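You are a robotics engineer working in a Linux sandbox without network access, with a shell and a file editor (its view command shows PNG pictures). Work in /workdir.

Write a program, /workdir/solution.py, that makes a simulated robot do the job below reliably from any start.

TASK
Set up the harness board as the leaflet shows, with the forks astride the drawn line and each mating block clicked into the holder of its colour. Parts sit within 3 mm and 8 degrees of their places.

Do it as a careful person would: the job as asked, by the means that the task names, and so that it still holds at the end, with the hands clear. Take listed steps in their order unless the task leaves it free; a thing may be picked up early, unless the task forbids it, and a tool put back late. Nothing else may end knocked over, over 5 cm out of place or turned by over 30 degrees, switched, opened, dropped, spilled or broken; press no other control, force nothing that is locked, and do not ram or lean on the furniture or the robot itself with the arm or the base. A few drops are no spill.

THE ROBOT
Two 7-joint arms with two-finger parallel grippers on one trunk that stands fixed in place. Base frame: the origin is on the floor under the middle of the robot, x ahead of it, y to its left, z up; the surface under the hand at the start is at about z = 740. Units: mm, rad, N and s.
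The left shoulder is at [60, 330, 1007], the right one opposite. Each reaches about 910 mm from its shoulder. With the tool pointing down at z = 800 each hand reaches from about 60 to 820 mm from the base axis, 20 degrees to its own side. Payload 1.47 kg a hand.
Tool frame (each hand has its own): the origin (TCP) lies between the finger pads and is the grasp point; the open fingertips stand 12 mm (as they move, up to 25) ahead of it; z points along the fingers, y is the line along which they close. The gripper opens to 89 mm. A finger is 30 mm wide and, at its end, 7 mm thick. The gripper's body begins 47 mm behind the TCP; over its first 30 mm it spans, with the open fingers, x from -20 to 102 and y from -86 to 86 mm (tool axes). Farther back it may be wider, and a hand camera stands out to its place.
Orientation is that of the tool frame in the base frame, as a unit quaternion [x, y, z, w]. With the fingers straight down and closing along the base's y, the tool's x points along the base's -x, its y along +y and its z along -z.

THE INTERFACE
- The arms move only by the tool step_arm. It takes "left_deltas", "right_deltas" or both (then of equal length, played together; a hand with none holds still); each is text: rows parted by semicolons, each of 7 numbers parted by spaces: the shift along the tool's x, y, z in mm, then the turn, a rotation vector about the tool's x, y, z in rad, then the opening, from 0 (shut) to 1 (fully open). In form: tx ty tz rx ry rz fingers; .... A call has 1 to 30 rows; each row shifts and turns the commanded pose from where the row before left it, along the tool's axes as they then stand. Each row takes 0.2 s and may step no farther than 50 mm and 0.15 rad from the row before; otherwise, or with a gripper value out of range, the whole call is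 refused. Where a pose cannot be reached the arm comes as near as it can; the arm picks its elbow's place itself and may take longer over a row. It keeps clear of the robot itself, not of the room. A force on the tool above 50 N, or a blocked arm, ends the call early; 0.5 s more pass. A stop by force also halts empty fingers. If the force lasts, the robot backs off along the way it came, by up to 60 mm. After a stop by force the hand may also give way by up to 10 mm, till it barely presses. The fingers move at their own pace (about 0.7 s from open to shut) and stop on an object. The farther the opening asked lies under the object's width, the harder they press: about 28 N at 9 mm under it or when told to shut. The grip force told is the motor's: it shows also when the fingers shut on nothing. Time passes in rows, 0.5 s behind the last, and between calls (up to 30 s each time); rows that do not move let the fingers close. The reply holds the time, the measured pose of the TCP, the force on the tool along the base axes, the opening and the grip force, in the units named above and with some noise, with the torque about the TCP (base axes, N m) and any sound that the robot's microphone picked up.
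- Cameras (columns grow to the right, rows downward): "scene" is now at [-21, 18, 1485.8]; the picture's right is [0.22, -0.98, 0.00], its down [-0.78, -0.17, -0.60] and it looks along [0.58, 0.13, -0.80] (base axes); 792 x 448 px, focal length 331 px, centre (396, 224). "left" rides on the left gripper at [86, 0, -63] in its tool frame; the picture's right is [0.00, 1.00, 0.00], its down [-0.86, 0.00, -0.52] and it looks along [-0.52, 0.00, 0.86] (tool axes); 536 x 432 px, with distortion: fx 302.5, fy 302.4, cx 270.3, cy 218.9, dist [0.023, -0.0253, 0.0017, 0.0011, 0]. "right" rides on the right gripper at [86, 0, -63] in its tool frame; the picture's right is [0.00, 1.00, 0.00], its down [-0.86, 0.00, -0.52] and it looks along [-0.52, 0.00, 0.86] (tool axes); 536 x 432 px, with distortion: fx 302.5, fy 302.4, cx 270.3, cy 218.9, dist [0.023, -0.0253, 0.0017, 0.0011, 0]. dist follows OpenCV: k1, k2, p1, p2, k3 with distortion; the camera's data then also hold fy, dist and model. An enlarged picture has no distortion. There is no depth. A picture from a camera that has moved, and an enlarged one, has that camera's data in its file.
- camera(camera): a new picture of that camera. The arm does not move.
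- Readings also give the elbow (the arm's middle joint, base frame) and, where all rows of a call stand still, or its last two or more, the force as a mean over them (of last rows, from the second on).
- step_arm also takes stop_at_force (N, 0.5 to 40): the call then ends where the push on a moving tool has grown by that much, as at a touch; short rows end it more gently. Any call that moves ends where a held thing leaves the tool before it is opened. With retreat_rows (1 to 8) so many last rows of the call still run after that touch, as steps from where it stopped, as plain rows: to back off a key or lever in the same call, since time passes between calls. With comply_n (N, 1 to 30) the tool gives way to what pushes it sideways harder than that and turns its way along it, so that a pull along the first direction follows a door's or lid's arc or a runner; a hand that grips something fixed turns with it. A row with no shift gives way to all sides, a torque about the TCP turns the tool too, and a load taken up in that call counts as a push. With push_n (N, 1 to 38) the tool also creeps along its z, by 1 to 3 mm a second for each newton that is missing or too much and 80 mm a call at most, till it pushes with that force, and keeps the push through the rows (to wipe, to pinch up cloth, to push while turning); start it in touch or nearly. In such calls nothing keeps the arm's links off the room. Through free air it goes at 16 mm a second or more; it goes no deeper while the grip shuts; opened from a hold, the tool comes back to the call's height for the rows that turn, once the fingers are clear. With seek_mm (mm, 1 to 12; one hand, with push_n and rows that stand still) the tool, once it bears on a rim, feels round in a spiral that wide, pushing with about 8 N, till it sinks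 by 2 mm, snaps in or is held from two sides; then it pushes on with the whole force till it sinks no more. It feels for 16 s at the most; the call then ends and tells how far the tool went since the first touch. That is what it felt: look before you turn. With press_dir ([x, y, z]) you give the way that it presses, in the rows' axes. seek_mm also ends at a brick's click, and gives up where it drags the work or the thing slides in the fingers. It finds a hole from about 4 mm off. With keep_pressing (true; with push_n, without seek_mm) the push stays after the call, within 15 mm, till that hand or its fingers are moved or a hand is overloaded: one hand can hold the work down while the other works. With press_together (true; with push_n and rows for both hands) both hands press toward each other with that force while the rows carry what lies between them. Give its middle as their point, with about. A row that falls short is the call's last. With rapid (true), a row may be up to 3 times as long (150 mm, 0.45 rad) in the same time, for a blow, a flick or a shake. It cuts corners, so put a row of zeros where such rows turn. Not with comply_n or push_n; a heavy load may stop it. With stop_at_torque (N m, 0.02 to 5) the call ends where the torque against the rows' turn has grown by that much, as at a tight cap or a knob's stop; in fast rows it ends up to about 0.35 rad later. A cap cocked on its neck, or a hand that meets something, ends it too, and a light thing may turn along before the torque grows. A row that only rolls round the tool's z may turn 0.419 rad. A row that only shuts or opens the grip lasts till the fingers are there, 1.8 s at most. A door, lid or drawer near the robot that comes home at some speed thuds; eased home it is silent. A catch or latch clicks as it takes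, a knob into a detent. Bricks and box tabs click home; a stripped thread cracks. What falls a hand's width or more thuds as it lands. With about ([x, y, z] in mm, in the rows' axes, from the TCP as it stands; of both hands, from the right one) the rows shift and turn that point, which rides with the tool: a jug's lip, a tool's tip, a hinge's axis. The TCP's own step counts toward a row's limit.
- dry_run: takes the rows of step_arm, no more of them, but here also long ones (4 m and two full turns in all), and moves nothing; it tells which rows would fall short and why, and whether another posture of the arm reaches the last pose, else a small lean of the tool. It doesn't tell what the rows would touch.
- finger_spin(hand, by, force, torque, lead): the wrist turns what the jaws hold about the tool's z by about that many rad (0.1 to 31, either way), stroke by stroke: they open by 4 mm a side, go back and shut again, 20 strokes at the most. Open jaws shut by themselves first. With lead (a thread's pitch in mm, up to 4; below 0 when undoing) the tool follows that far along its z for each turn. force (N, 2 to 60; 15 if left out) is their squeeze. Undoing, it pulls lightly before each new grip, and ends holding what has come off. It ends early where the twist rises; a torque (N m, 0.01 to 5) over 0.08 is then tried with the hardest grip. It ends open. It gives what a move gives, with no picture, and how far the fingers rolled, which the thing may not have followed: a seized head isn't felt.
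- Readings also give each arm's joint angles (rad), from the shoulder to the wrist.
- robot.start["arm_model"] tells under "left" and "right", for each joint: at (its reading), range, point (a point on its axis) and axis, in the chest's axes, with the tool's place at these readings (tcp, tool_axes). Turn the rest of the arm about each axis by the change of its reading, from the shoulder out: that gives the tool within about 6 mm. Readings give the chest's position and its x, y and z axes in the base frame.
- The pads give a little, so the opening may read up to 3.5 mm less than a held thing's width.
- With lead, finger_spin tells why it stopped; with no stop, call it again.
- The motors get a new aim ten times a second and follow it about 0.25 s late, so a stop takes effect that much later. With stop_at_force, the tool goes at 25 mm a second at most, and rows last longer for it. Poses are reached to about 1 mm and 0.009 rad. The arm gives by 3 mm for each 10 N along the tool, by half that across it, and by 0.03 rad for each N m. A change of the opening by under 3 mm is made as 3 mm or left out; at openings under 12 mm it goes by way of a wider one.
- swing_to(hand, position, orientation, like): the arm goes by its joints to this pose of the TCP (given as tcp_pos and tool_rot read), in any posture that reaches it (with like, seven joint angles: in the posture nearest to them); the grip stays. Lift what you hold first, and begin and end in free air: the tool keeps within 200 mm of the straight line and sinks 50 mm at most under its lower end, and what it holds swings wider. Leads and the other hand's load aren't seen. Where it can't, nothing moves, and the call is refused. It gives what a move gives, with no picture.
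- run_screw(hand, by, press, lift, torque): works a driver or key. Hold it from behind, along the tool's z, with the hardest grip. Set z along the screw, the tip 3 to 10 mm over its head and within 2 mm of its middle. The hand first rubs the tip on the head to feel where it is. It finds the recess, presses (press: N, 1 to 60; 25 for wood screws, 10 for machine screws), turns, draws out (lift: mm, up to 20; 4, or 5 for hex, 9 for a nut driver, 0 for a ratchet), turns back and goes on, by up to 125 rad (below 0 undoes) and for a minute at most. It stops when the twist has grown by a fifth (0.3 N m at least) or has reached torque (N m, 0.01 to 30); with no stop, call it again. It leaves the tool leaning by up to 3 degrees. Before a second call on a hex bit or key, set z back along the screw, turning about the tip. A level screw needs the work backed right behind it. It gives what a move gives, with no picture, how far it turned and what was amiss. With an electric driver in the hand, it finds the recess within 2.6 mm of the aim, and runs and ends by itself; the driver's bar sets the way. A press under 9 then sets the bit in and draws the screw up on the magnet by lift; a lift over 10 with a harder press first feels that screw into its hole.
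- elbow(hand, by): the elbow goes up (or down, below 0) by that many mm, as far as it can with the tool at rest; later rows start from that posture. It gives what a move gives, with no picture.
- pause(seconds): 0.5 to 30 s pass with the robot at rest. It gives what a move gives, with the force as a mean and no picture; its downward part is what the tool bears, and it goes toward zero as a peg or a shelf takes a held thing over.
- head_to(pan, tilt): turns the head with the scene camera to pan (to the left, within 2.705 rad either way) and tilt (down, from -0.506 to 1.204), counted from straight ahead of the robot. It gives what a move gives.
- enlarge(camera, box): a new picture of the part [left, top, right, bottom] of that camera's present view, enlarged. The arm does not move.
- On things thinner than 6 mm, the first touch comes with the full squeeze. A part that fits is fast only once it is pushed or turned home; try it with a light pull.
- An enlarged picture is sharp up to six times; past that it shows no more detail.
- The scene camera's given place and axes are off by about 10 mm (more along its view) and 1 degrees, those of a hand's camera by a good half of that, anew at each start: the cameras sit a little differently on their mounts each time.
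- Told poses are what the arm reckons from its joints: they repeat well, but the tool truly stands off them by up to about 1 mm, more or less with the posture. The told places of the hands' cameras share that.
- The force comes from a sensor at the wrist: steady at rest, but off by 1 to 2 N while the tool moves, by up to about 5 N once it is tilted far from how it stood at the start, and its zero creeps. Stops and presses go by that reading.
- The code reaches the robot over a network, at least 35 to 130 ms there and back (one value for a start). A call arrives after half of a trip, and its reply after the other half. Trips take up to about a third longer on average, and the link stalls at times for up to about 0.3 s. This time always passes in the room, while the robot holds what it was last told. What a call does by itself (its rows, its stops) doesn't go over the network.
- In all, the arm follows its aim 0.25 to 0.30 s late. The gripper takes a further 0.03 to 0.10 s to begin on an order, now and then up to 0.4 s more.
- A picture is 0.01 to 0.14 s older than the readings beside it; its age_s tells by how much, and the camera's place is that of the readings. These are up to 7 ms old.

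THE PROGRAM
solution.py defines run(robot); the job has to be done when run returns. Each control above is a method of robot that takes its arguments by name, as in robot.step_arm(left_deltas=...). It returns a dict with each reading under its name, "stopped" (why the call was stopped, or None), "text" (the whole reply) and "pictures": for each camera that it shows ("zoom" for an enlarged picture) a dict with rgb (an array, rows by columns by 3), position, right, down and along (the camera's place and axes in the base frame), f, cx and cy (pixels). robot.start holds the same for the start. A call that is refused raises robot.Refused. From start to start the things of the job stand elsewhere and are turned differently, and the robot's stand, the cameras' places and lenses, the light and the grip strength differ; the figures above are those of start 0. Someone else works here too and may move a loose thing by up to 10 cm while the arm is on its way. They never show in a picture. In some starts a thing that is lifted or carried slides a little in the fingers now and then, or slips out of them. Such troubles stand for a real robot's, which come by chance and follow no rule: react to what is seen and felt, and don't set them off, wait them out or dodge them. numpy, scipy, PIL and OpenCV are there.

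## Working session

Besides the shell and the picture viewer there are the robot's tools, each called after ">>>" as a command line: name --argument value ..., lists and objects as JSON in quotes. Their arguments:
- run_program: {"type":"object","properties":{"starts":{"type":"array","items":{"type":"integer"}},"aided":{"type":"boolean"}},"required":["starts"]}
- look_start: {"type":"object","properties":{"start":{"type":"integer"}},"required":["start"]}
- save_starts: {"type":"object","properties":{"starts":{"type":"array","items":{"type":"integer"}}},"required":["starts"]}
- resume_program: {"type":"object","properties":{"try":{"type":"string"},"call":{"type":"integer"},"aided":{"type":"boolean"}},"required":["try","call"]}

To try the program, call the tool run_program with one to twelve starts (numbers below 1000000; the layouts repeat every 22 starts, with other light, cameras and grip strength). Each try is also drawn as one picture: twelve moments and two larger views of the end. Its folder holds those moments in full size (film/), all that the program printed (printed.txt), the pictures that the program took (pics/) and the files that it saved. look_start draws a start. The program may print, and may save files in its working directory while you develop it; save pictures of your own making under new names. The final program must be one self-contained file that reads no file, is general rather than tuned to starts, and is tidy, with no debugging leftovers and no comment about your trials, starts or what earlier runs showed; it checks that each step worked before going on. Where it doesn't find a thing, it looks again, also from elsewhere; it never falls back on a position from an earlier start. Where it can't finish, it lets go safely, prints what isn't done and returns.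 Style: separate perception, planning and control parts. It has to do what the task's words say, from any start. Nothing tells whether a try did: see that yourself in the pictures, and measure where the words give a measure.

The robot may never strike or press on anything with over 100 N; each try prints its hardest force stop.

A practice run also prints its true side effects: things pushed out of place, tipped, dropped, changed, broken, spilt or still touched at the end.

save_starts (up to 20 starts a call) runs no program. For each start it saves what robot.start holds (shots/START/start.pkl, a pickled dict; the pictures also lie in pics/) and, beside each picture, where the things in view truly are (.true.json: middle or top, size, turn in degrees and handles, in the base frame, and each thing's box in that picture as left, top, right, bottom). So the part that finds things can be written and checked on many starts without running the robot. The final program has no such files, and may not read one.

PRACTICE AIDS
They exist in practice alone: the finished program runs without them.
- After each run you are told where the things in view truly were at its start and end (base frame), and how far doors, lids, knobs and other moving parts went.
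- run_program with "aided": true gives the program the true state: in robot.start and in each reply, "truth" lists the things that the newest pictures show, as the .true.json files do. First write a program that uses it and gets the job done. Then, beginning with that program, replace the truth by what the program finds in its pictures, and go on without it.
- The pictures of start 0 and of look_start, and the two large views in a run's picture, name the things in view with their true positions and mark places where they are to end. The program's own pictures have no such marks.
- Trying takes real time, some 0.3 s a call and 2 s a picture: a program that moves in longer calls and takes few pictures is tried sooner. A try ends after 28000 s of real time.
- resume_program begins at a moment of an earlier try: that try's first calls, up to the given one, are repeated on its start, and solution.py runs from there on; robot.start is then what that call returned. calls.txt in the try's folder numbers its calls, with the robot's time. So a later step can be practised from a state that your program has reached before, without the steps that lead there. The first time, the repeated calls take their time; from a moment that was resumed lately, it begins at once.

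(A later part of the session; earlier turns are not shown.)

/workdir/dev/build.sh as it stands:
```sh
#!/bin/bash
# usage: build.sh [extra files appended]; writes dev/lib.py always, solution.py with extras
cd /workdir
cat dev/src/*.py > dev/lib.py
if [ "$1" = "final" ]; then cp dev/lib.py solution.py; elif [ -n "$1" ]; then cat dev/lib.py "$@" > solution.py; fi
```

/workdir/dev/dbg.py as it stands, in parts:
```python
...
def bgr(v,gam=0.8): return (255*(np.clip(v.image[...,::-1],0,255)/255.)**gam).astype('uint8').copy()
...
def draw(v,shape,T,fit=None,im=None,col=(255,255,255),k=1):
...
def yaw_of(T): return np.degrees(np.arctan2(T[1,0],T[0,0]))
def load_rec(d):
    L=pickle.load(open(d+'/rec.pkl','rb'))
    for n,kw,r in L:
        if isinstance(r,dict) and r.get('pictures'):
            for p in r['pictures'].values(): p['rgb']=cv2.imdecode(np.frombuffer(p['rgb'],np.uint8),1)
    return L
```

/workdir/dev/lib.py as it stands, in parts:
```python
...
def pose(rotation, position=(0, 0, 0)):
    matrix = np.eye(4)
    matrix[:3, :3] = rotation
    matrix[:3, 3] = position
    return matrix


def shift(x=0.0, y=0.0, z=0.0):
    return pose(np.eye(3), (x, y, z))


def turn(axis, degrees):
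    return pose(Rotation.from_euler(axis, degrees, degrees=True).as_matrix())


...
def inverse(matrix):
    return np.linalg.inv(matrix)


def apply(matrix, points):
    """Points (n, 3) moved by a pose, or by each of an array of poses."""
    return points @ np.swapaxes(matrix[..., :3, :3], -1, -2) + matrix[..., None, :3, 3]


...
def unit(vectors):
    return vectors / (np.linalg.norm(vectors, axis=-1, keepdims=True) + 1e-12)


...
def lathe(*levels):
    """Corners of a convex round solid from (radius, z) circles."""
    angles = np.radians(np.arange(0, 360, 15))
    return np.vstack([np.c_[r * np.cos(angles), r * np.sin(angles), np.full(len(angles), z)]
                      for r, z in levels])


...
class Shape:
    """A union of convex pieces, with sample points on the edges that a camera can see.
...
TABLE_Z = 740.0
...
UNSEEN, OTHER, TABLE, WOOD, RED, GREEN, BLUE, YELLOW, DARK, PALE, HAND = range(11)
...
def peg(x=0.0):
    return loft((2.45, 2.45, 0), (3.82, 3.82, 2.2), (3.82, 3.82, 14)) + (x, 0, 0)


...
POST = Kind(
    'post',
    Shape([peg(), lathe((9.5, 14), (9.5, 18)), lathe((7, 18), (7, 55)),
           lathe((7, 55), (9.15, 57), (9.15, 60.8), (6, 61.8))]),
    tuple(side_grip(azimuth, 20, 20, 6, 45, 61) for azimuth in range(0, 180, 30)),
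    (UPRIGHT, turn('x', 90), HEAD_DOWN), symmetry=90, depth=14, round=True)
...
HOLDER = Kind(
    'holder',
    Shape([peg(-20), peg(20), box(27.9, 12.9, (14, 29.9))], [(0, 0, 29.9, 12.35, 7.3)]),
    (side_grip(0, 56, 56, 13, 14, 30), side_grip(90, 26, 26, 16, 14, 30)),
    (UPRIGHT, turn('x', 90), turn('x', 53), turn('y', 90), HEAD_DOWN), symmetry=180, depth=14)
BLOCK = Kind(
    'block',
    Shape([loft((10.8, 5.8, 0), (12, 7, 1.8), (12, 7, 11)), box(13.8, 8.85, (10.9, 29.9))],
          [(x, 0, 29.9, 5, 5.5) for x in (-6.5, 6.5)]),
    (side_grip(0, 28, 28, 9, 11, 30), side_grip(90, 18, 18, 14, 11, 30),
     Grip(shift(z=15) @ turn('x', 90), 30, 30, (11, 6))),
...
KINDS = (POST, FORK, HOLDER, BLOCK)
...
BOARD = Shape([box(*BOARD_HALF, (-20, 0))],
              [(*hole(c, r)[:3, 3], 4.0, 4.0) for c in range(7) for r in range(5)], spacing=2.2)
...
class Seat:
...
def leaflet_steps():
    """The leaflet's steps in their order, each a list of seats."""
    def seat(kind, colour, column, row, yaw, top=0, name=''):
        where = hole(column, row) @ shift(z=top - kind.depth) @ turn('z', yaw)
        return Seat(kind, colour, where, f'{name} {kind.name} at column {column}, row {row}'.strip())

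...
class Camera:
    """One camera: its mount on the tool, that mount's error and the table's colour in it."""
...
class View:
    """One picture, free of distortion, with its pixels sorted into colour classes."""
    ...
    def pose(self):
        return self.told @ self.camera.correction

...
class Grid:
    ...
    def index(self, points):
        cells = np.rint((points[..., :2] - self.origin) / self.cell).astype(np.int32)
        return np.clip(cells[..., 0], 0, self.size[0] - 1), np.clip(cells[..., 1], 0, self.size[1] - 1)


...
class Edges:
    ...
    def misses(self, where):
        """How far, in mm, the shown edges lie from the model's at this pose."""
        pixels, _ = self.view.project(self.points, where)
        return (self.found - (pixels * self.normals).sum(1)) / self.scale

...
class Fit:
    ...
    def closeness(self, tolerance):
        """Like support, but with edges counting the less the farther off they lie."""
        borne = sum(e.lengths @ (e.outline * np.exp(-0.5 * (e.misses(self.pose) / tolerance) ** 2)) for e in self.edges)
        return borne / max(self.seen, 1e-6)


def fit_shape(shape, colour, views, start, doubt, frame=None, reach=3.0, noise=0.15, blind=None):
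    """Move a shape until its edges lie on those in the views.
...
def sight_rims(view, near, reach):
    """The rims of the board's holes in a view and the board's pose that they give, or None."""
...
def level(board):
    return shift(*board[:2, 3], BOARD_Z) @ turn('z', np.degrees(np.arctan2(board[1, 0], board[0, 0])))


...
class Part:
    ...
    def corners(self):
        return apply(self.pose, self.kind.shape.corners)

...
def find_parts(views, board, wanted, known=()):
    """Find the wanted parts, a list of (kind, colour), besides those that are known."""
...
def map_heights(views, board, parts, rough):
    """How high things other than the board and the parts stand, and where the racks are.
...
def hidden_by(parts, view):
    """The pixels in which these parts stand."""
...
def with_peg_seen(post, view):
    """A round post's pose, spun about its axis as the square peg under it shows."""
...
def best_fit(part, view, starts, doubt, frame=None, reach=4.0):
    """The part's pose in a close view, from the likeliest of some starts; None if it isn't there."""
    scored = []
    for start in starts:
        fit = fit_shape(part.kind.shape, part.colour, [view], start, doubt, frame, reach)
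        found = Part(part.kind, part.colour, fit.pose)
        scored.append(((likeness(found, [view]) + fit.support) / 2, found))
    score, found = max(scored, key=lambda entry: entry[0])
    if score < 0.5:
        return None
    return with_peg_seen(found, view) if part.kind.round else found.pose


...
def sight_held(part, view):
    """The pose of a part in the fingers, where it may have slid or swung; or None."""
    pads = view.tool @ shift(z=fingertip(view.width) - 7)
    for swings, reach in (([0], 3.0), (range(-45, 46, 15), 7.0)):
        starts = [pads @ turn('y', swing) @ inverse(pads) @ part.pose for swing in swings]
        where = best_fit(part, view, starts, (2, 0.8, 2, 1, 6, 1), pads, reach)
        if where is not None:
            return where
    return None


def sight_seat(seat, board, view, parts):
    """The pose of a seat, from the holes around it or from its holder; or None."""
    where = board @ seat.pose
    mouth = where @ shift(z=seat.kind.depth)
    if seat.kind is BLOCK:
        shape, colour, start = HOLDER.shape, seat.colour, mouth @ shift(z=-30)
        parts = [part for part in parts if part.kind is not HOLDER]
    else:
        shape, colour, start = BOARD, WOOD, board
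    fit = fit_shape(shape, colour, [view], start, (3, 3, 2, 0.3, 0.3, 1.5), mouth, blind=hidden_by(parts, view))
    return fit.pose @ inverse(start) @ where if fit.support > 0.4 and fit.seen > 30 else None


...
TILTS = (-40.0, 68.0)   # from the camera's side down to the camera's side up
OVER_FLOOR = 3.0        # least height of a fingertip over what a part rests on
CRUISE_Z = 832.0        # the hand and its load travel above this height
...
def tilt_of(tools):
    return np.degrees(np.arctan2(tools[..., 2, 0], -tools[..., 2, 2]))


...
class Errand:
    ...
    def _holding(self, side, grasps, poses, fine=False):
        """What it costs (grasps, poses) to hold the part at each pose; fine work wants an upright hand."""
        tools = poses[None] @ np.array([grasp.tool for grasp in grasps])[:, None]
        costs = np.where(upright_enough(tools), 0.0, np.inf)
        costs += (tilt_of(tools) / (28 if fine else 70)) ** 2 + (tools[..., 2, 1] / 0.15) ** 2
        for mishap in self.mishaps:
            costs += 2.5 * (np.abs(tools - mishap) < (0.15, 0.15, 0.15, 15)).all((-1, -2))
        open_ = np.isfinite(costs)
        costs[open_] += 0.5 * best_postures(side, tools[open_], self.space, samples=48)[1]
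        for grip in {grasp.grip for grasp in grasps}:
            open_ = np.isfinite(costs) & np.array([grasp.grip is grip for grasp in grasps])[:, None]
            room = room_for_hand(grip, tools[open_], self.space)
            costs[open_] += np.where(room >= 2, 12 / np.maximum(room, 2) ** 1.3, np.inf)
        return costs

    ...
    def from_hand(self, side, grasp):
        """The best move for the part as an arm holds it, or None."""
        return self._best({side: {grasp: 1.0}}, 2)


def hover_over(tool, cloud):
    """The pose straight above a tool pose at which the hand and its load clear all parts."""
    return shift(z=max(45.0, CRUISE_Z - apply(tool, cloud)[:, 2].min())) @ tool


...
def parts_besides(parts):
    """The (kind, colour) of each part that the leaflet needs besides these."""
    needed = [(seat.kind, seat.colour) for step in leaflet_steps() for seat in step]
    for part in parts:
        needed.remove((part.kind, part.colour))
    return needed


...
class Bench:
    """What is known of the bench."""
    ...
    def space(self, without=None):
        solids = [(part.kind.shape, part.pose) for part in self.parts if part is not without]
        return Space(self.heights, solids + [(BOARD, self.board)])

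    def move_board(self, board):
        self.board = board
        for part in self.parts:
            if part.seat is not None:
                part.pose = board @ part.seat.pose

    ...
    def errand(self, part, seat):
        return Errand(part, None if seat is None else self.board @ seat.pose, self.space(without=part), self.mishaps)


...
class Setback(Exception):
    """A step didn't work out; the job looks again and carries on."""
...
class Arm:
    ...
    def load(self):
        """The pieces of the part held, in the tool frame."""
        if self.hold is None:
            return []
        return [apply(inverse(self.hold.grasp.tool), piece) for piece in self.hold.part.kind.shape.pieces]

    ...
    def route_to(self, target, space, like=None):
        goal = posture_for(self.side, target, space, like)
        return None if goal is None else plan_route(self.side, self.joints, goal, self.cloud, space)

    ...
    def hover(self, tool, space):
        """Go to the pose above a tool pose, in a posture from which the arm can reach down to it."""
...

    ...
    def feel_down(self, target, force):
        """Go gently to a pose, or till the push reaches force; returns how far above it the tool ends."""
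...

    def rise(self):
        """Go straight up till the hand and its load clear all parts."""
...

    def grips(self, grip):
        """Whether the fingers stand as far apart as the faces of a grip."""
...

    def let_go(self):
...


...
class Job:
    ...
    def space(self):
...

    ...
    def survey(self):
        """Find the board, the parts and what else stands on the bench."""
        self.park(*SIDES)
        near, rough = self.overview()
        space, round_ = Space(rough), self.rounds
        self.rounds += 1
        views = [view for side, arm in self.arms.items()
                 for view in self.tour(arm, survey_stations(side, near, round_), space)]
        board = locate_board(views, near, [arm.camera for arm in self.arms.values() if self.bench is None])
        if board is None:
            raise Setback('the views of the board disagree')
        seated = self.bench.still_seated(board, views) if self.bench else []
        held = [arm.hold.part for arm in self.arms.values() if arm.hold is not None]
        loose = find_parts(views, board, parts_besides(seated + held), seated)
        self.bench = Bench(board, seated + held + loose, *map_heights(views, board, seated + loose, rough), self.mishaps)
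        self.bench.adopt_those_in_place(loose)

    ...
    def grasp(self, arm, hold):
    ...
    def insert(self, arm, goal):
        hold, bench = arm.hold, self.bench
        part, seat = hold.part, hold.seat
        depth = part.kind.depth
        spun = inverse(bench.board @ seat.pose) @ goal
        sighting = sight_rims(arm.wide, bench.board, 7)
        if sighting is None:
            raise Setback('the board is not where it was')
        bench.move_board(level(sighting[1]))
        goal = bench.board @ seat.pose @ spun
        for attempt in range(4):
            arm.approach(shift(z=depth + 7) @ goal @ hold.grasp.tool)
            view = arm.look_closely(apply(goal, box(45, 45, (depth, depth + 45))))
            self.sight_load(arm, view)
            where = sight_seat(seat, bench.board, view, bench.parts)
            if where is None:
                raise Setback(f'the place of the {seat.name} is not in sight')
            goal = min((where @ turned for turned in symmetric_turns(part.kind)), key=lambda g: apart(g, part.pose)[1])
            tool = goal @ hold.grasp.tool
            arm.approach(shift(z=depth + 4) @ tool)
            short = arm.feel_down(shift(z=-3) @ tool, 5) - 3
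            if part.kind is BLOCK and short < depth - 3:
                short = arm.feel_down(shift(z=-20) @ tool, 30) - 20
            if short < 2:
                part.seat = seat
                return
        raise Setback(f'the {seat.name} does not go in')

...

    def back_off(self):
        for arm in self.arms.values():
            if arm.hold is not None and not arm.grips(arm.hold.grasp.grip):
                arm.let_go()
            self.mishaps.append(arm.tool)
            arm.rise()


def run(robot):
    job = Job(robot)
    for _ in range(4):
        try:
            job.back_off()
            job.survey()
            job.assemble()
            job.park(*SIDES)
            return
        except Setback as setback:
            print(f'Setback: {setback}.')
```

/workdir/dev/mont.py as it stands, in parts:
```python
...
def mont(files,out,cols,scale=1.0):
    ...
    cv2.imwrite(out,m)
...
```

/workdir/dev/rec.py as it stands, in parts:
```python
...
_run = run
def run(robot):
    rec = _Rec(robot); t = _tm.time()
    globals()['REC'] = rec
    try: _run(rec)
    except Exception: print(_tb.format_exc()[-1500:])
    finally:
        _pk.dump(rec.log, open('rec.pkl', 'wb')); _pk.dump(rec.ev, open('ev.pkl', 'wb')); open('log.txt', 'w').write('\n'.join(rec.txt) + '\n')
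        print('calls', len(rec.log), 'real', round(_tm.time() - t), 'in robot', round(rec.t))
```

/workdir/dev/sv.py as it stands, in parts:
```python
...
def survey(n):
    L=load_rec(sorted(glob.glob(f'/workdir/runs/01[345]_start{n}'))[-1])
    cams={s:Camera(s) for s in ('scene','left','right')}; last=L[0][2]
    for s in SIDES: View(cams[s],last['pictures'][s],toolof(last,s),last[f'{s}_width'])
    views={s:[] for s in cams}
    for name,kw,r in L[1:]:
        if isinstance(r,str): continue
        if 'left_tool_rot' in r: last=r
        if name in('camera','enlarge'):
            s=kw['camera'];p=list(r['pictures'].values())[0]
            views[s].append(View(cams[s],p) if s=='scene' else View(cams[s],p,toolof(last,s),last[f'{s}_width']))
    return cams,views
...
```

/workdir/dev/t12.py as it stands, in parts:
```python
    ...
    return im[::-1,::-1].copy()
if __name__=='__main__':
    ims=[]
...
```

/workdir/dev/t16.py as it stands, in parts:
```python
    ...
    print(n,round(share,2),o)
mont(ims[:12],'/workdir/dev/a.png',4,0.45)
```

```bash
cd /workdir && ls runs/016_start0 | head; cat runs/016_start0/log.txt; echo; cat runs/016_start4/log.txt
```

```text
calls.txt
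ev.pkl
film
film.png
log.txt
pics
printed.txt
rec.pkl
solution.py
[61] SURVEY [523.3  70.8 760.    0.    0.  169.2] 15 parts, 15 loose
[61] PLAN post [507.5 266.5 770.9] post at column 0, row 0 left w 20 tilt 0>0 final cost 0.9
[66]    rest post (array([507.2, 266.2, 770.2]), array([ -0. ,  -0.5,  -0.7,  -0.2,  -0.4, -13.2]))
[71]    grip 19.7
[73]    held post (array([507.8, 266.5, 864.1]), array([-0.3,  0.3,  0.4,  0.4,  0.6, -0.9]))
[78]    held post (array([625.9, -30.2, 798.8]), array([ 0. ,  0.2, -0.1,  0.2, -0. , -0.6]))
[78]    seat post at column 0, row 0 [-0.1  0.7  0.3  0.   0.  -0.2]
[80]    reply stopped in row 22 (left hand): the force on the tool changed by as much as was asked; the commanded pose now lies on the row's line, as far along as the tool got []
[80]    feel 5 left 2.1 xy [-0.1  0.3] F [0.3 0.3 0.3]
[82] PLAN post [440.4 280.9 770.9] post at column 2, row 0 left w 20 tilt -0>0 final cost 0.9
[87]    rest post (array([440.4, 282. , 770.5]), array([ 0.1,  1. , -0.4, -0.3, -0.1,  1.2]))
[92]    grip 19.7
[94]    held post (array([439.9, 282.6, 862.4]), array([ 0.3,  0.5, -0.5,  0.3, -0.4,  0.2]))
[98]    held post (array([545.8, -14.5, 797.5]), array([ 0. ,  0.1, -0.2,  0. , -0. ,  0.2]))
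[98]    seat post at column 2, row 0 [-0.3  0.2  0.1  0.   0.   0.2]
[100]    reply stopped in row 22 (left hand): the force on the tool changed by as much as was asked; the commanded pose now lies on the row's line, as far along as the tool got []
[100]    feel 5 left 1.9 xy [ 0.  -0.4] F [0.  0.1 0.4]
[102] PLAN post [745.4 234.3 770.9] post at column 2, row 2 left w 20 tilt -13>-13 final cost 1.2
[107]    rest post (array([745.9, 234.2, 770.8]), array([ 0.3, -0.2, -0.1,  0. ,  0.4,  7.7]))
[112]    grip 19.7
[114]    held post (array([746.2, 234.4, 863.2]), array([ 0.7, -1.2, -0.1, -1.3, -0.5,  0.2]))
[119]    held post (array([560.5,  62.3, 796.8]), array([ 0.3, -0.1, -0.4, -0.2, -0.3,  3.2]))
[119]    seat post at column 2, row 2 [-1.  -0.2  0.2 -0.1 -0.   0.1]
[121]    reply stopped in row 22 (left hand): the force on the tool changed by as much as was asked; the commanded pose now lies on the row's line, as far along as the tool got []
[121]    feel 5 left 2.3 xy [0.2 0.1] F [-0.5 -0.1  0. ]
[123] PLAN post [888.2 388.1 770.9] post at column 4, row 2 left w 20 tilt 26>26 final cost 3.3
[129]    rest post (array([889.4, 387.5, 770.9]), array([ 1.5, -0.7,  0. , -0.4, -0.7,  0. ]))
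[134]    grip 19.7
[136]    held post (array([890.7, 387.2, 868.5]), array([-0.1,  0.5,  5. ,  0.5,  2.8, -0. ]))
[142]    held post (array([484.8,  79.3, 800.4]), array([0.5, 0.2, 2.5, 0.1, 0.5, 0. ]))
[142]    seat post at column 4, row 2 [ 0.1 -0.2  0.3  0.  -0.  -0.1]
[144]    reply stopped in row 5 (left hand): the force on the tool changed by as much as was asked; the commanded pose now lies on the row's line, as far along as the tool got []
[144]    feel 5 left 22.4 xy [ 0.5 -1.3] F [ 0.1 -1.1  0.3]
[146]    held post (array([483.4,  80.3, 798.6]), array([ 1. ,  0.6,  0.8,  0.6, -0.8,  0.1]))
[146]    seat post at column 4, row 2 [-0.2  0.1  0.2 -0.1 -0.1 -0.2]
[148]    reply stopped in row 5 (left hand): the force on the tool changed by as much as was asked; the commanded pose now lies on the row's line, as far along as the tool got []
[148]    feel 5 left 23.7 xy [ 1.1 -2.1] F [ 0.3 -0.9  0.8]
[150]    held post (array([483. ,  80.9, 798. ]), array([ 3.4,  1.7, -0.1,  1.6, -3.5,  0.3]))
[150]    seat post at column 4, row 2 [ 0.2  0.1  0.1 -0.  -0.1 -0.1]
[152]    reply stopped in row 5 (left hand): the force on the tool changed by as much as was asked; the commanded pose now lies on the row's line, as far along as the tool got []
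[152]    feel 5 left 23.0 xy [-0.5 -0.8] F [ 0.4 -0.6  0.2]
[154]    held post (array([484.2,  81.4, 797.8]), array([ 5.6,  1.9,  0.6,  1.9, -5.7,  0.5]))
[154]    seat post at column 4, row 2 [ 0.3 -0.2 -0.3 -0.1 -0.1  0.1]
[156]    reply stopped in row 5 (left hand): the force on the tool changed by as much as was asked; the commanded pose now lies on the row's line, as far along as the tool got []
[156]    feel 5 left 23.3 xy [-0.1  0.2] F [-0.5 -0.1  1.3]
[156] SETBACK the post at column 4, row 2 does not go in
[215] SURVEY [523.5  70.7 760.    0.    0.  169.2] 15 parts, 12 loose
[220]    held post (array([484.9,  79.6, 799.3]), array([0. , 3.2, 0.9, 3. , 0.3, 0.4]))
[220]    seat post at column 4, row 2 [-0.3 -0.3 -0.6 -0.1 -0.   0.1]
[222]    reply stopped in row 4 (left hand): the force on the tool changed by as much as was asked; the commanded pose now lies on the row's line, as far along as the tool got []
[222]    feel 5 left 24.1 xy [ 0.5 -0.1] F [0.2 0.1 0.1]
[224]    held post (array([483. ,  79.8, 797.3]), array([-0.4,  2.5, -0.4,  2.6, -0.1,  0.3]))
[224]    seat post at column 4, row 2 [-0.4 -0.2 -0.7 -0.  -0.1  0.1]
[225]    reply stopped in row 1 (left hand): the force on the tool changed by as much as was asked; the commanded pose now lies on the row's line, as far along as the tool got []
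[225] SETBACK the left hand met something
[284] SURVEY [523.5  70.7 760.    0.    0.  169.2] 15 parts, 12 loose
[289]    held post (array([483.6,  79.5, 797.7]), array([ 2. ,  0.2, -0.3,  0.3, -3.7,  0.7]))
[289]    seat post at column 4, row 2 [-0.3  0.1  0.1 -0.  -0.   0. ]
[291]    reply stopped in row 4 (left hand): the force on the tool changed by as much as was asked; the commanded pose now lies on the row's line, as far along as the tool got []
[291]    feel 5 left 21.1 xy [ 0.4 -0.7] F [ 0.4 -0.4  0.8]
[293]    held post (array([482.9,  79.3, 796.9]), array([ 0. , -0.1, -0.7,  0. , -0.4,  0.1]))
[293]    seat post at column 4, row 2 [-0.4  0.2 -0.4  0.  -0.3 -0. ]
[295]    reply stopped in row 4 (left hand): the force on the tool changed by as much as was asked; the commanded pose now lies on the row's line, as far along as the tool got []
[295]    feel 5 left 22.0 xy [-0.1  0.3] F [0.4 0.  1.1]
[297]    held post (array([483.7,  78.1, 797.6]), array([-0.1, -0. , -0.2, -0. , -0.1,  0.1]))
[297]    seat post at column 4, row 2 [-0.4  0.  -0.3  0.  -0.1 -0.1]
[299]    reply stopped in row 4 (left hand): the force on the tool changed by as much as was asked; the commanded pose now lies on the row's line, as far along as the tool got []
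[299]    feel 5 left 20.9 xy [ 0.3 -0.3] F [ 0.1 -0.5  0.8]
[301]    held post (array([484.1,  79.5, 796.7]), array([0.1, 0. , 0.1, 0. , 0. , 0. ]))
[301]    seat post at column 4, row 2 [-0.2 -0.2 -0.5 -0.1 -0.1 -0.1]
[303]    reply stopped in row 5 (left hand): the force on the tool changed by as much as was asked; the commanded pose now lies on the row's line, as far along as the tool got []
[303]    feel 5 left 20.9 xy [ 0.1 -0.9] F [ 0.6 -0.1  1.1]
[303] SETBACK the post at column 4, row 2 does not go in
[313]    reply stopped (left hand): the held thing left the tool; the commanded pose is now the measured one []
[313] SETBACK the left arm was stopped on its way

[60] SURVEY [487.4  66.8 760.    0.    0.   -1.3] 15 parts, 15 loose
[60] PLAN post [507.1 386.7 770.9] post at column 4, row 2 left w 20 tilt -0>-0 final cost 0.8
[65]    rest post (array([506.8, 386.8, 770.5]), array([-0.2,  0. , -0.4, -0.2, -0.1, 16.6]))
[70]    grip 19.5
[72]    held post (array([507. , 387.6, 862. ]), array([ 0.4, -0.2, -0.3, -1. ,  0.3,  6.3]))
[76]    held post (array([527.6,  66.4, 799.1]), array([ 0.1, -0. ,  0. ,  0.4, -0.8,  1.9]))
[76]    seat post at column 4, row 2 [-0.1 -0.4 -0.8  0.  -0.1 -0.1]
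[78]    reply stopped in row 22 (left hand): the force on the tool changed by as much as was asked; the commanded pose now lies on the row's line, as far along as the tool got []
[78]    feel 5 left 2.8 xy [ 0.1 -0.1] F [ 0.2 -0.1  0.4]
[80] PLAN post [437.8 264.7 770.9] post at column 2, row 2 left w 20 tilt 0>0 final cost 1.0
[84]    rest post (array([437.6, 264. , 770.7]), array([-0.2, -0.6, -0.3,  0.2, -0. , 24. ]))
[89]    grip 19.5
[91]    held post (array([437.2, 263.6, 863.4]), array([ 0.2, -0.1,  0. ,  0.2, -0.4, 21.6]))
[95]    held post (array([447.4,  67.8, 797.5]), array([-0.1,  0.3, -0.6, -0.2, -0.2, -2. ]))
[95]    seat post at column 2, row 2 [ 0.2 -0.1 -0.5  0.   0.2  0. ]
[97]    reply stopped in row 22 (left hand): the force on the tool changed by as much as was asked; the commanded pose now lies on the row's line, as far along as the tool got []
[97]    feel 5 left 2.2 xy [-0.2 -0.4] F [0.3 0.  0.3]
[99] PLAN post [634.3 364.7 770.9] post at column 2, row 0 left w 20 tilt 0>0 final cost 1.1
[103]    rest post (array([634.5, 364. , 770.2]), array([  0.4,  -0.7,  -0.7,   0.1,  -0.3, -15.5]))
[108]    grip 19.5
[110]    held post (array([635.4, 364.3, 862.3]), array([  0.2,   0.1,  -0.1,   0. ,   0.6, -32.6]))
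[114]    held post (array([449.9, 148.1, 797.1]), array([-0. ,  0.1, -0.4,  0.5, -0.3, -1.2]))
[114]    seat post at column 2, row 0 [-0.4  0.1 -0.7  0.1  0.1  0. ]
[116]    reply stopped in row 22 (left hand): the force on the tool changed by as much as was asked; the commanded pose now lies on the row's line, as far along as the tool got []
[116]    feel 5 left 2.7 xy [ 0.4 -0.5] F [0.3 0.4 0.1]
[118] PLAN post [811.6 313.5 770.9] post at column 0, row 0 left w 20 tilt -26>-26 final cost 2.6
[124]    rest post (array([813.7, 312.4, 772. ]), array([ 1.9, -1.5,  1.2, -0.1,  0.1,  8. ]))
[129]    grip 19.5
[131]    held post (array([813. , 313.1, 861. ]), array([-1.1,  0.9, -1.8, -0.2,  0.6, -0.5]))
[136] SETBACK the board is not where it was
[194] SURVEY [487.5  66.9 760.    0.    0.   -1.3] 15 parts, 12 loose
[197] SETBACK the board is not where it was
[255] SURVEY [487.5  66.8 760.    0.    0.   -1.3] 15 parts, 12 loose
[258] SETBACK the board is not where it was
[317] SURVEY [487.4  66.8 760.    0.    0.   -1.3] 15 parts, 12 loose
[320] SETBACK the board is not where it was
```

View /workdir/runs/016_start0/film.png

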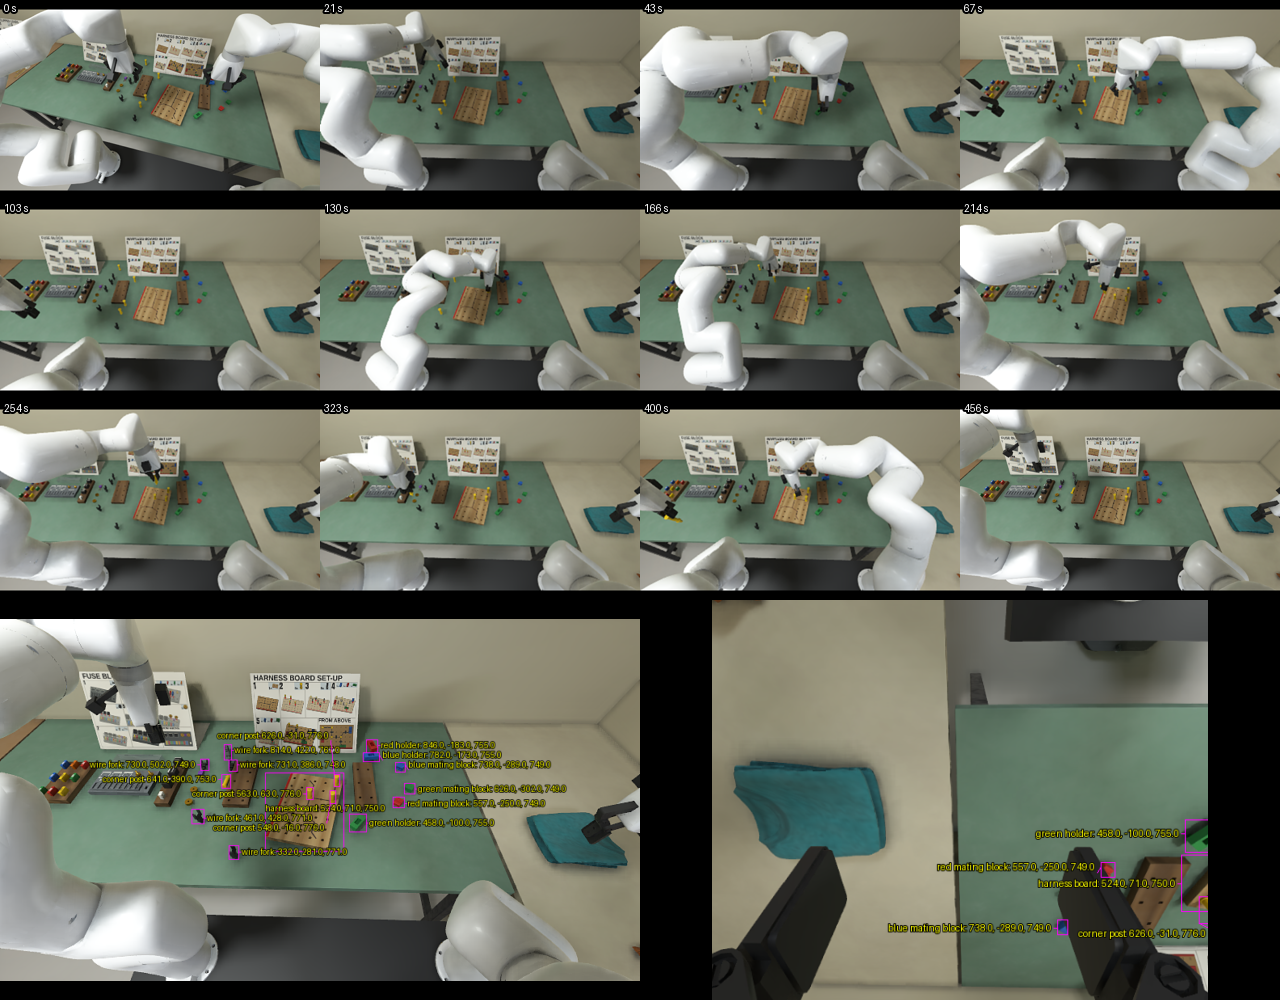

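```bash
cd /workdir && export OMP_NUM_THREADS=1 OPENBLAS_NUM_THREADS=1 && cat > dev/ev.py <<'E'
from dbg import *
class Run:
    def __init__(s,d):
        if not d.startswith('/'): d='/workdir/runs/'+d
        s.L=pickle.load(open(d+'/rec.pkl','rb'));s.E=pickle.load(open(d+'/ev.pkl','rb'))
    def pic(s,i):
        p=dict(list(s.L[i][2]['pictures'].values())[0]);p['rgb']=cv2.imdecode(np.frombuffer(p['rgb'],np.uint8),1);return p
    def view(s,vw,load=()):
        i,name,mount,cor,tc,tool,width=vw
        return View(Camera(name,mount,cor,tc),s.pic(i),tool,width,load)
    def events(s,tag): return [e for e in s.E if e[0]==tag]
    def at(s,i,tag=None): return [e for e in s.E if e[0]!='bench' and e[1][0]==i and tag in(None,e[0])]
    def truth(s,i): return s.L[i][2].get('truth',[])
    def readings(s,i):
        while not isinstance(s.L[i][2],dict) or 'left_tool_rot' not in s.L[i][2]: i-=1
        return s.L[i][2]
    def wide(s,i):
        name=s.L[i][1]['camera'];vw=[e[1] for e in s.E if e[0]!='bench' and e[1][1]==name]
        r=s.readings(i);v=min(vw,key=lambda v:abs(v[0]-i))
        return s.view((i,*v[1:5],pose(Rotation.from_quat(r[f'{name}_tool_rot']).as_matrix(),r[f'{name}_tcp_pos']),r[f'{name}_width']))
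def mk(pp): return Part(KINDS[pp[0]],pp[1],pp[2])
def seatof(name): return [s for st in leaflet_steps() for s in st if s.name==name][0]
def show(R,i,plain=False):
    ev=R.at(i)
    if not ev: im=bgr(R.wide(i))
    else:
        v=R.view(ev[0][1]);im=bgr(v)
        for e in [] if plain else ev:
            if e[0] in('rest','held'):
                p=mk(e[2]);draw(v,p.kind.shape,p.pose if e[3] is None else e[3],im=im,col=(0,0,255) if e[3] is None else (255,255,255))
            elif e[0]=='seat' and e[5] is not None:
                s=seatof(e[2])
                if s.kind is BLOCK: draw(v,HOLDER.shape,e[5]@shift(z=-19),im=im,col=(255,0,255))
                else: draw(v,BOARD,e[5]@inverse(s.pose),im=im,col=(255,0,255))
    cv2.putText(im,str(i),(4,20),0,0.7,(0,255,255),2);return im
if __name__=='__main__':
    ims=[]
    for a in sys.argv[3:]:
        if '_' in a: R=Run(a)
        else: ims.append(show(R,int(a.rstrip('p')),a.endswith('p')))
    mont(ims,'/workdir/dev/a.png',int(sys.argv[1]),float(sys.argv[2]))
E
python dev/ev.py 3 0.9 016_start0 129 136 136p 142 142p 150p; python - <<'E'
import sys;sys.path.insert(0,'/workdir/dev')
from ev import *
R=Run('016_start0')
for i in (129,136,142,146,150,154,220): print(i,[(t['centre'],t['yaw'],t['tilt']) for t in R.truth(i) if 'post' in t['name']], R.readings(i)['left_width'])
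print(R.truth(142)[0])
E
```

```text
129 [([548.0, -16.0, 776.0], -11.0, 0), ([890.0, 388.0, 770.0], 47.0, 0), ([563.0, 63.0, 776.0], 76.0, 0), ([626.0, -31.0, 776.0], 168.0, 0)] 34.0
136 [([548.0, -16.0, 776.0], -11.0, 0), ([890.0, 387.0, 864.0], 47.0, 0), ([563.0, 63.0, 776.0], 76.0, 0), ([626.0, -31.0, 776.0], 168.0, 0)] 19.7
142 [([548.0, -16.0, 776.0], -11.0, 0), ([485.0, 78.0, 793.0], 129.0, 2), ([563.0, 63.0, 776.0], 76.0, 0), ([626.0, -31.0, 776.0], 168.0, 0)] 19.7
146 [([548.0, -16.0, 776.0], -11.0, 0), ([483.0, 79.0, 791.0], 128.0, 3), ([563.0, 63.0, 776.0], 76.0, 0), ([626.0, -31.0, 776.0], 168.0, 0)] 19.7
150 [([548.0, -16.0, 776.0], -11.0, 0), ([483.0, 80.0, 790.0], 127.0, 7), ([563.0, 63.0, 776.0], 76.0, 0), ([626.0, -31.0, 776.0], 168.0, 0)] 19.7
154 [([548.0, -16.0, 776.0], -11.0, 0), ([484.0, 80.0, 791.0], 127.0, 9), ([563.0, 63.0, 776.0], 76.0, 0), ([626.0, -31.0, 776.0], 168.0, 0)] 19.7
220 [([548.0, -16.0, 776.0], -11.0, 0), ([485.0, 81.0, 792.0], 36.0, 12), ([563.0, 63.0, 776.0], 76.0, 0), ([626.0, -31.0, 776.0], 168.0, 0)] 19.0
{'name': 'harness board', 'centre': [524.0, 71.0, 750.0], 'size': [292.0, 204.0, 20.0], 'yaw': 169.0, 'tilt': 0, 'foot_top_z': [740.0, 760.0]}
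```

View /workdir/dev/a.png

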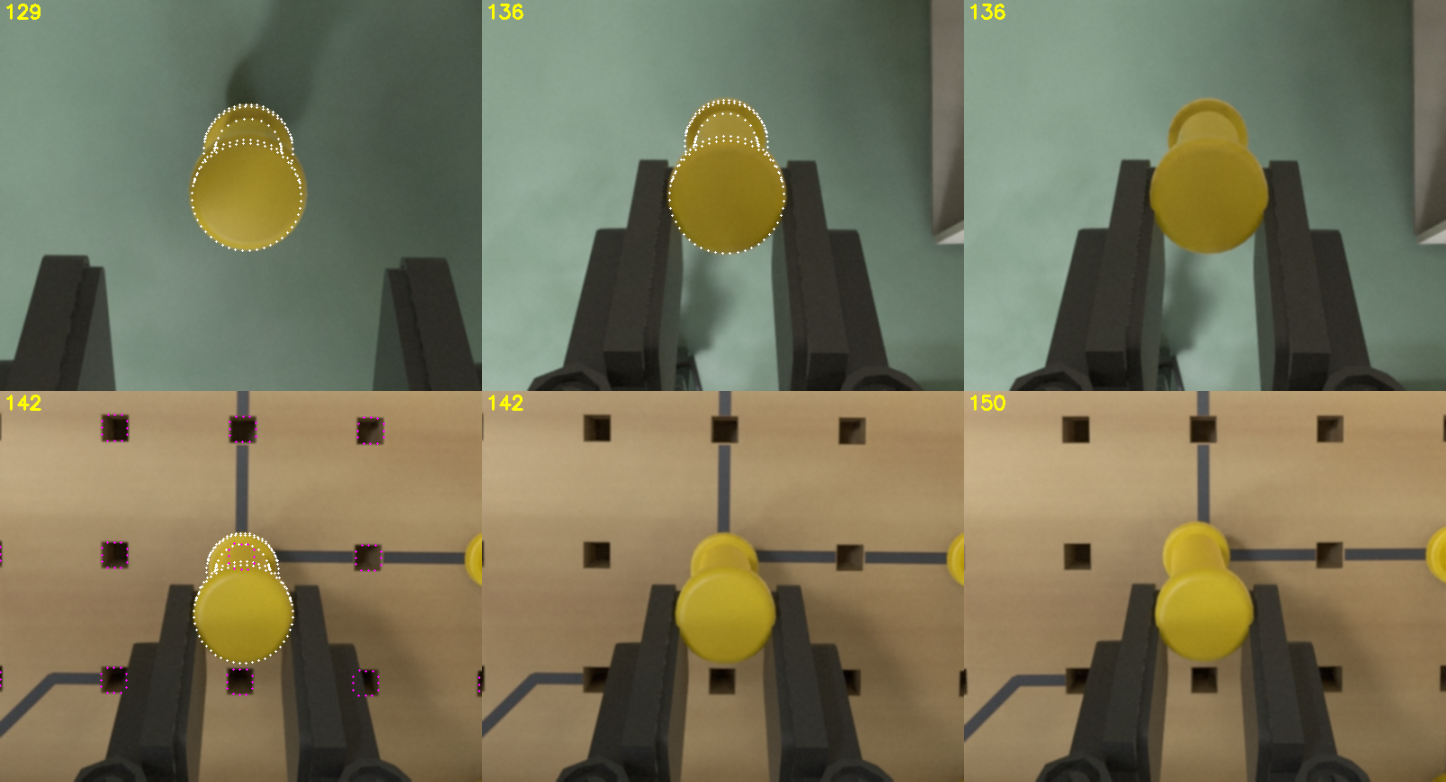

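```bash
cd /workdir && export OMP_NUM_THREADS=1 OPENBLAS_NUM_THREADS=1 && python dev/ev.py 3 0.9 016_start4 136 84 91p 131p 124p 016_start0 73p; cat > dev/t17.py <<'E'
from ev import *
import collections
acc=collections.defaultdict(list)
for d in ('016_start0','016_start4'):
    R=Run(d)
    for e in R.events('rest'):
        v=R.view(e[1]);p=mk(e[2]);T=shift(*e[3][:2,3],740)@turn('z',yaw_of(e[3]))
        f=fit_shape(POST.shape,YELLOW,[v],T,(4,4,0.01,0.01,0.01,0.01),reach=2,noise=0.4);ed=f.edges[0];m=ed.misses(f.pose)
        to=unit((v.eye-f.pose[:3,3])[:2]);loc=apply(f.pose,ed.points)-f.pose[:3,3];az=unit(loc[:,:2])@to
        for z,a,mm,o in zip(ed.points[:,2],az,m,ed.outline):
            acc[(round(z) if z>54 or z<19 else 36,'near' if a>0.6 else 'far' if a<-0.6 else 'side',bool(o))].append(mm)
for k in sorted(acc):
    if len(acc[k])>8: print(k,len(acc[k]),np.round(np.percentile(acc[k],[25,50,75]),2))
E
python dev/t17.py
```

```text
(2, 'near', True) 24 [0.01 0.06 0.13]
(14, 'near', False) 9 [-0.07 -0.04  0.05]
(14, 'near', True) 91 [-0.02  0.02  0.08]
(14, 'side', True) 63 [-0.12 -0.05  0.  ]
(15, 'side', True) 14 [-0.1  -0.06 -0.01]
(16, 'side', True) 14 [-0.1  -0.05 -0.  ]
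(17, 'side', True) 14 [-0.06 -0.04  0.03]
(18, 'near', False) 119 [-0.12 -0.03  0.1 ]
(18, 'side', False) 35 [-0.18 -0.09 -0.01]
(18, 'side', True) 117 [-0.12 -0.07  0.03]
(19, 'side', False) 9 [-0.15 -0.06  0.  ]
(36, 'side', False) 44 [-0.1  -0.07 -0.02]
(36, 'side', True) 195 [-0.09 -0.01  0.07]
(57, 'near', False) 13 [-0.62  0.37  0.57]
(57, 'side', True) 54 [0.23 0.8  0.92]
(58, 'side', True) 14 [0.75 0.79 0.87]
(59, 'side', True) 14 [0.72 0.81 0.84]
(60, 'side', True) 14 [0.67 0.76 0.79]
(61, 'far', True) 113 [-0.03  0.03  0.2 ]
(61, 'near', False) 59 [-0.03  0.41  0.64]
(61, 'side', False) 21 [-0.68  0.33  0.66]
(61, 'side', True) 122 [0.29 0.5  0.72]
```

View /workdir/dev/a.png

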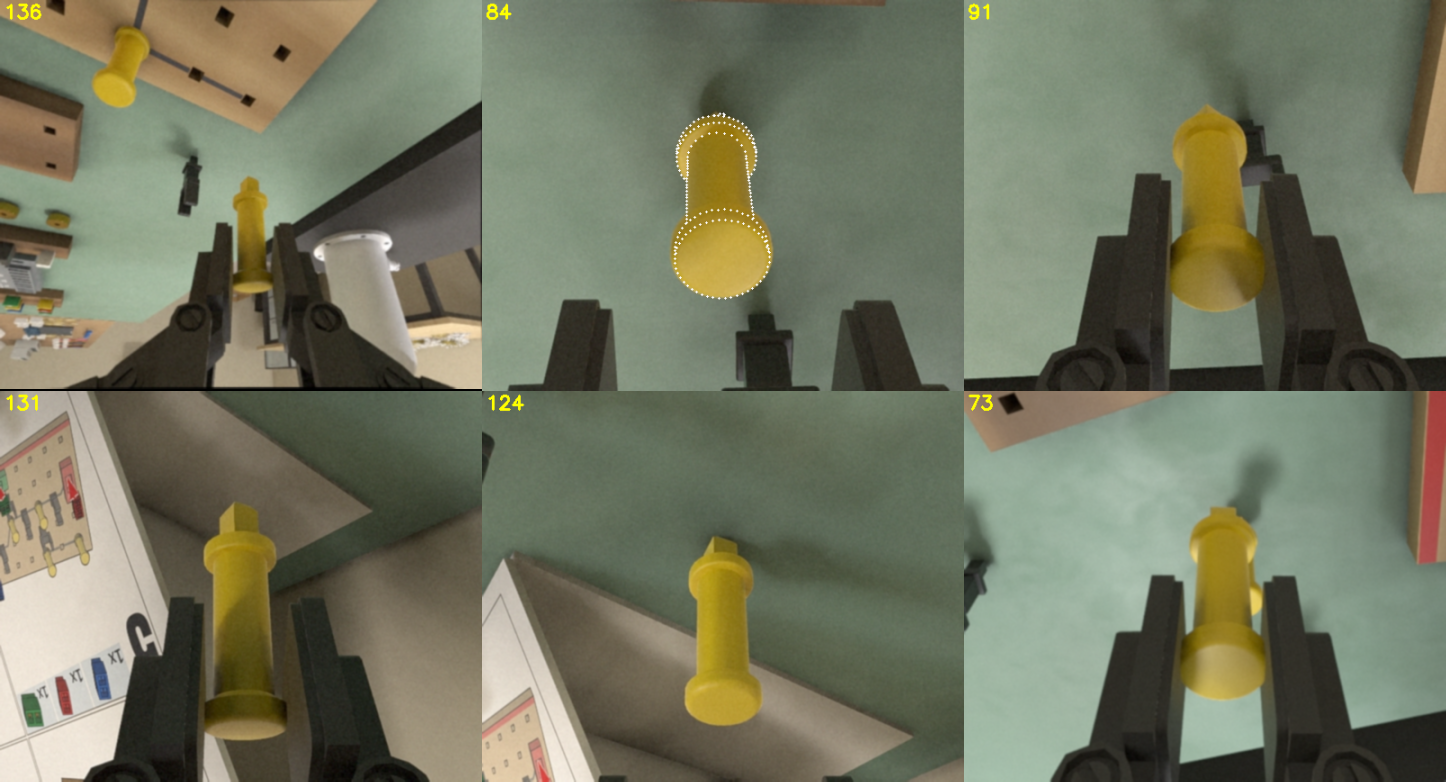

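```bash
cd /workdir && export OMP_NUM_THREADS=1 OPENBLAS_NUM_THREADS=1 && cat > dev/t17.py <<'E'
from ev import *
from scipy.optimize import minimize
data=[]
for d in ('016_start0','016_start4'):
    R=Run(d)
    for e in R.events('rest'):
        data.append((R.view(e[1]),shift(*e[3][:2,3],740)@turn('z',yaw_of(e[3])),(2,2,0.5,0.3,0.3,0.01)))
    for e in R.events('held'):
        if e[1][0] in (73,94,114,136,72,91,110,131): data.append((R.view(e[1]),e[2][2],(2,2,0.7,1,1,0.01)))
def shape(p): return Shape([peg(), lathe((p[6], 14), (p[6], 18)), lathe((7, 18), (7, p[0])), lathe((7, p[0]), (p[1], p[2]), (p[1], p[3]), (p[4], p[5]))])
def cost(p,v=False):
    S=shape(p);c=0
    for view,T,db in data:
        f=fit_shape(S,YELLOW,[view],T,db,reach=1.2,noise=0.2);c+=1-f.closeness(0.25)
        if v: print(vec(inverse(T)@f.pose)[:5],round(f.closeness(0.25),2))
    return c/len(data)
p0=np.array([55,9.95,56,60.5,8.5,61.5,9.45]);print(cost([55,9.15,57,60.8,6,61.8,9.5]),cost(p0))
r=minimize(cost,p0,method='Nelder-Mead',options=dict(maxfev=160,initial_simplex=np.vstack([p0,p0+np.diag([-1,0.1,0.7,-0.5,0.6,0.4,0.1])])));print(r.x,r.fun);cost(r.x,True)
E
time python dev/t17.py
```

```text
0.2633722660370585 0.14811318588823053
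[53.99  9.87 55.64 59.94  8.35 61.48  9.46] 0.10437094078501744
[ 0.3   0.16 -0.05  0.1  -0.05] 0.9
[-0.06 -0.08 -0.15 -0.05  0.04] 0.93
[-0.1   0.04  0.24  0.04  0.11] 0.95
[-0.14  0.1   0.05 -0.04 -0.02] 0.97
[-0.34  0.32  0.2   0.43  0.21] 0.87
[ 0.3   0.34 -0.42  0.28 -0.42] 0.95
[ 0.84 -1.21 -0.44 -1.31 -0.13] 0.93
[0.08 0.49 0.02 0.46 0.76] 0.91
[-0.09  0.01 -0.27  0.04 -0.08] 0.94
[ 0.05 -0.05 -0.19  0.14  0.08] 0.93
[ 0.13  0.03 -0.16  0.01  0.08] 0.94
[ 0.22 -0.39  0.67  0.07  0.07] 0.89
[ 0.3  -0.22  0.02 -0.93  0.02] 0.92
[ 0.22 -0.13 -0.02  0.27 -0.44] 0.84
[ 0.27  0.14 -0.1   0.23  0.54] 0.86
[-0.08  0.22 -0.08  0.22  0.04] 0.86
[-1.71  1.88 -0.9  -0.5   0.45] 0.66
real	0m34.932s
user	0m34.834s
sys	0m0.092s
```

```bash
cd /workdir && cat > dev/ed.py <<'E'
def sub(fn,a,b,cnt=1):
    import glob
    fn=glob.glob(f'/workdir/dev/src/{fn}*.py')[0] if not '/' in fn else fn
    s=open(fn).read(); assert a in s,(fn,a); open(fn,'w').write(s.replace(a,b,cnt))
def between(fn,a,b,new):
    import glob
    fn=glob.glob(f'/workdir/dev/src/{fn}*.py')[0] if not '/' in fn else fn
    s=open(fn).read(); i=s.index(a); j=len(s) if b is None else s.index(b,i); open(fn,'w').write(s[:i]+new+s[j:])
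E
cd dev && python - <<'E'
from ed import *
sub('10','''lathe((9.5, 14), (9.5, 18)), lathe((7, 18), (7, 55)),
           lathe((7, 55), (9.15, 57), (9.15, 60.8), (6, 61.8))]),''','''lathe((9.45, 14), (9.45, 18)), lathe((7, 18), (7, 54)),
           lathe((7, 54), (9.9, 55.7), (9.9, 60), (8.4, 61.5))]),''')
sub('28','''    if score < 0.5:
        return None
    return with_peg_seen(found, view) if part.kind.round else found.pose
''','''    return found.pose if score > 0.5 else None
''')
sub('28','''        if where is not None:
            return where
''','''        if where is not None:
            return with_peg_seen(Part(part.kind, part.colour, where), view) if part.kind.round else where
''')
sub('28','mouth, blind=hidden_by(parts, view))','mouth, 4.0,\n                    blind=hidden_by(parts, view))')
sub('44','''        for mishap in self.mishaps:''','''        if fine and self.kind.round:
            costs[tilt_of(tools) > PEG_IN_SIGHT] = np.inf
        for mishap in self.mishaps:''')
sub('44','OVER_FLOOR = 3.0 ',"PEG_IN_SIGHT = 5.0      # with more tilt, a post's flange hides its peg from the camera\nOVER_FLOOR = 3.0 ")
sub('70','''        spun = inverse(bench.board @ seat.pose) @ goal
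        sighting = sight_rims(arm.wide, bench.board, 7)
        if sighting is None:
            raise Setback('the board is not where it was')
        bench.move_board(level(sighting[1]))
        goal = bench.board @ seat.pose @ spun
''','')
sub('70','''        held = [arm.hold.part for arm in self.arms.values() if arm.hold is not None]
        loose = find_parts(views, board, parts_besides(seated + held), seated)
        self.bench = Bench(board, seated + held + loose, *map_heights(views, board, seated + loose, rough), self.mishaps)
''','''        loose = find_parts(views, board, parts_besides(seated), seated)
        self.bench = Bench(board, seated + loose, *map_heights(views, board, seated + loose, rough), self.mishaps)
''')
between('70','    def back_off(self):','def run(','''    def back_off(self):
        """After a setback, get both hands empty and clear of the bench."""
        for arm in self.arms.values():
            self.mishaps.append(arm.tool)
            if arm.hold is not None and not arm.grips(arm.hold.grasp.grip):
                arm.let_go()
            arm.rise()
            if arm.hold is not None:
                self.put_aside(arm)

    def put_aside(self, arm):
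        """Put the load on a free part of the table or, failing that, on whatever is under it."""
        move = self.bench.errand(arm.hold.part, None).from_hand(arm.side, arm.hold.grasp)
        tool = move and move.goal @ arm.hold.grasp.tool
        if move is not None and arm.route_to(hover_over(tool, arm.cloud), self.space()) is not None:
            arm.hover(tool, self.space())
        drop = arm.hold.part.corners[:, 2].min() - TABLE_Z
        if not arm.move(shift(z=12 - drop) @ arm.tool, 5, stop_at_force=5):
            arm.feel_down(shift(z=-24) @ arm.tool, 3)
        arm.let_go()
        arm.rise()


''')
E
cd .. && dev/build.sh dev/rec.py && python -c "import solution"
```

```text
(no output)
```

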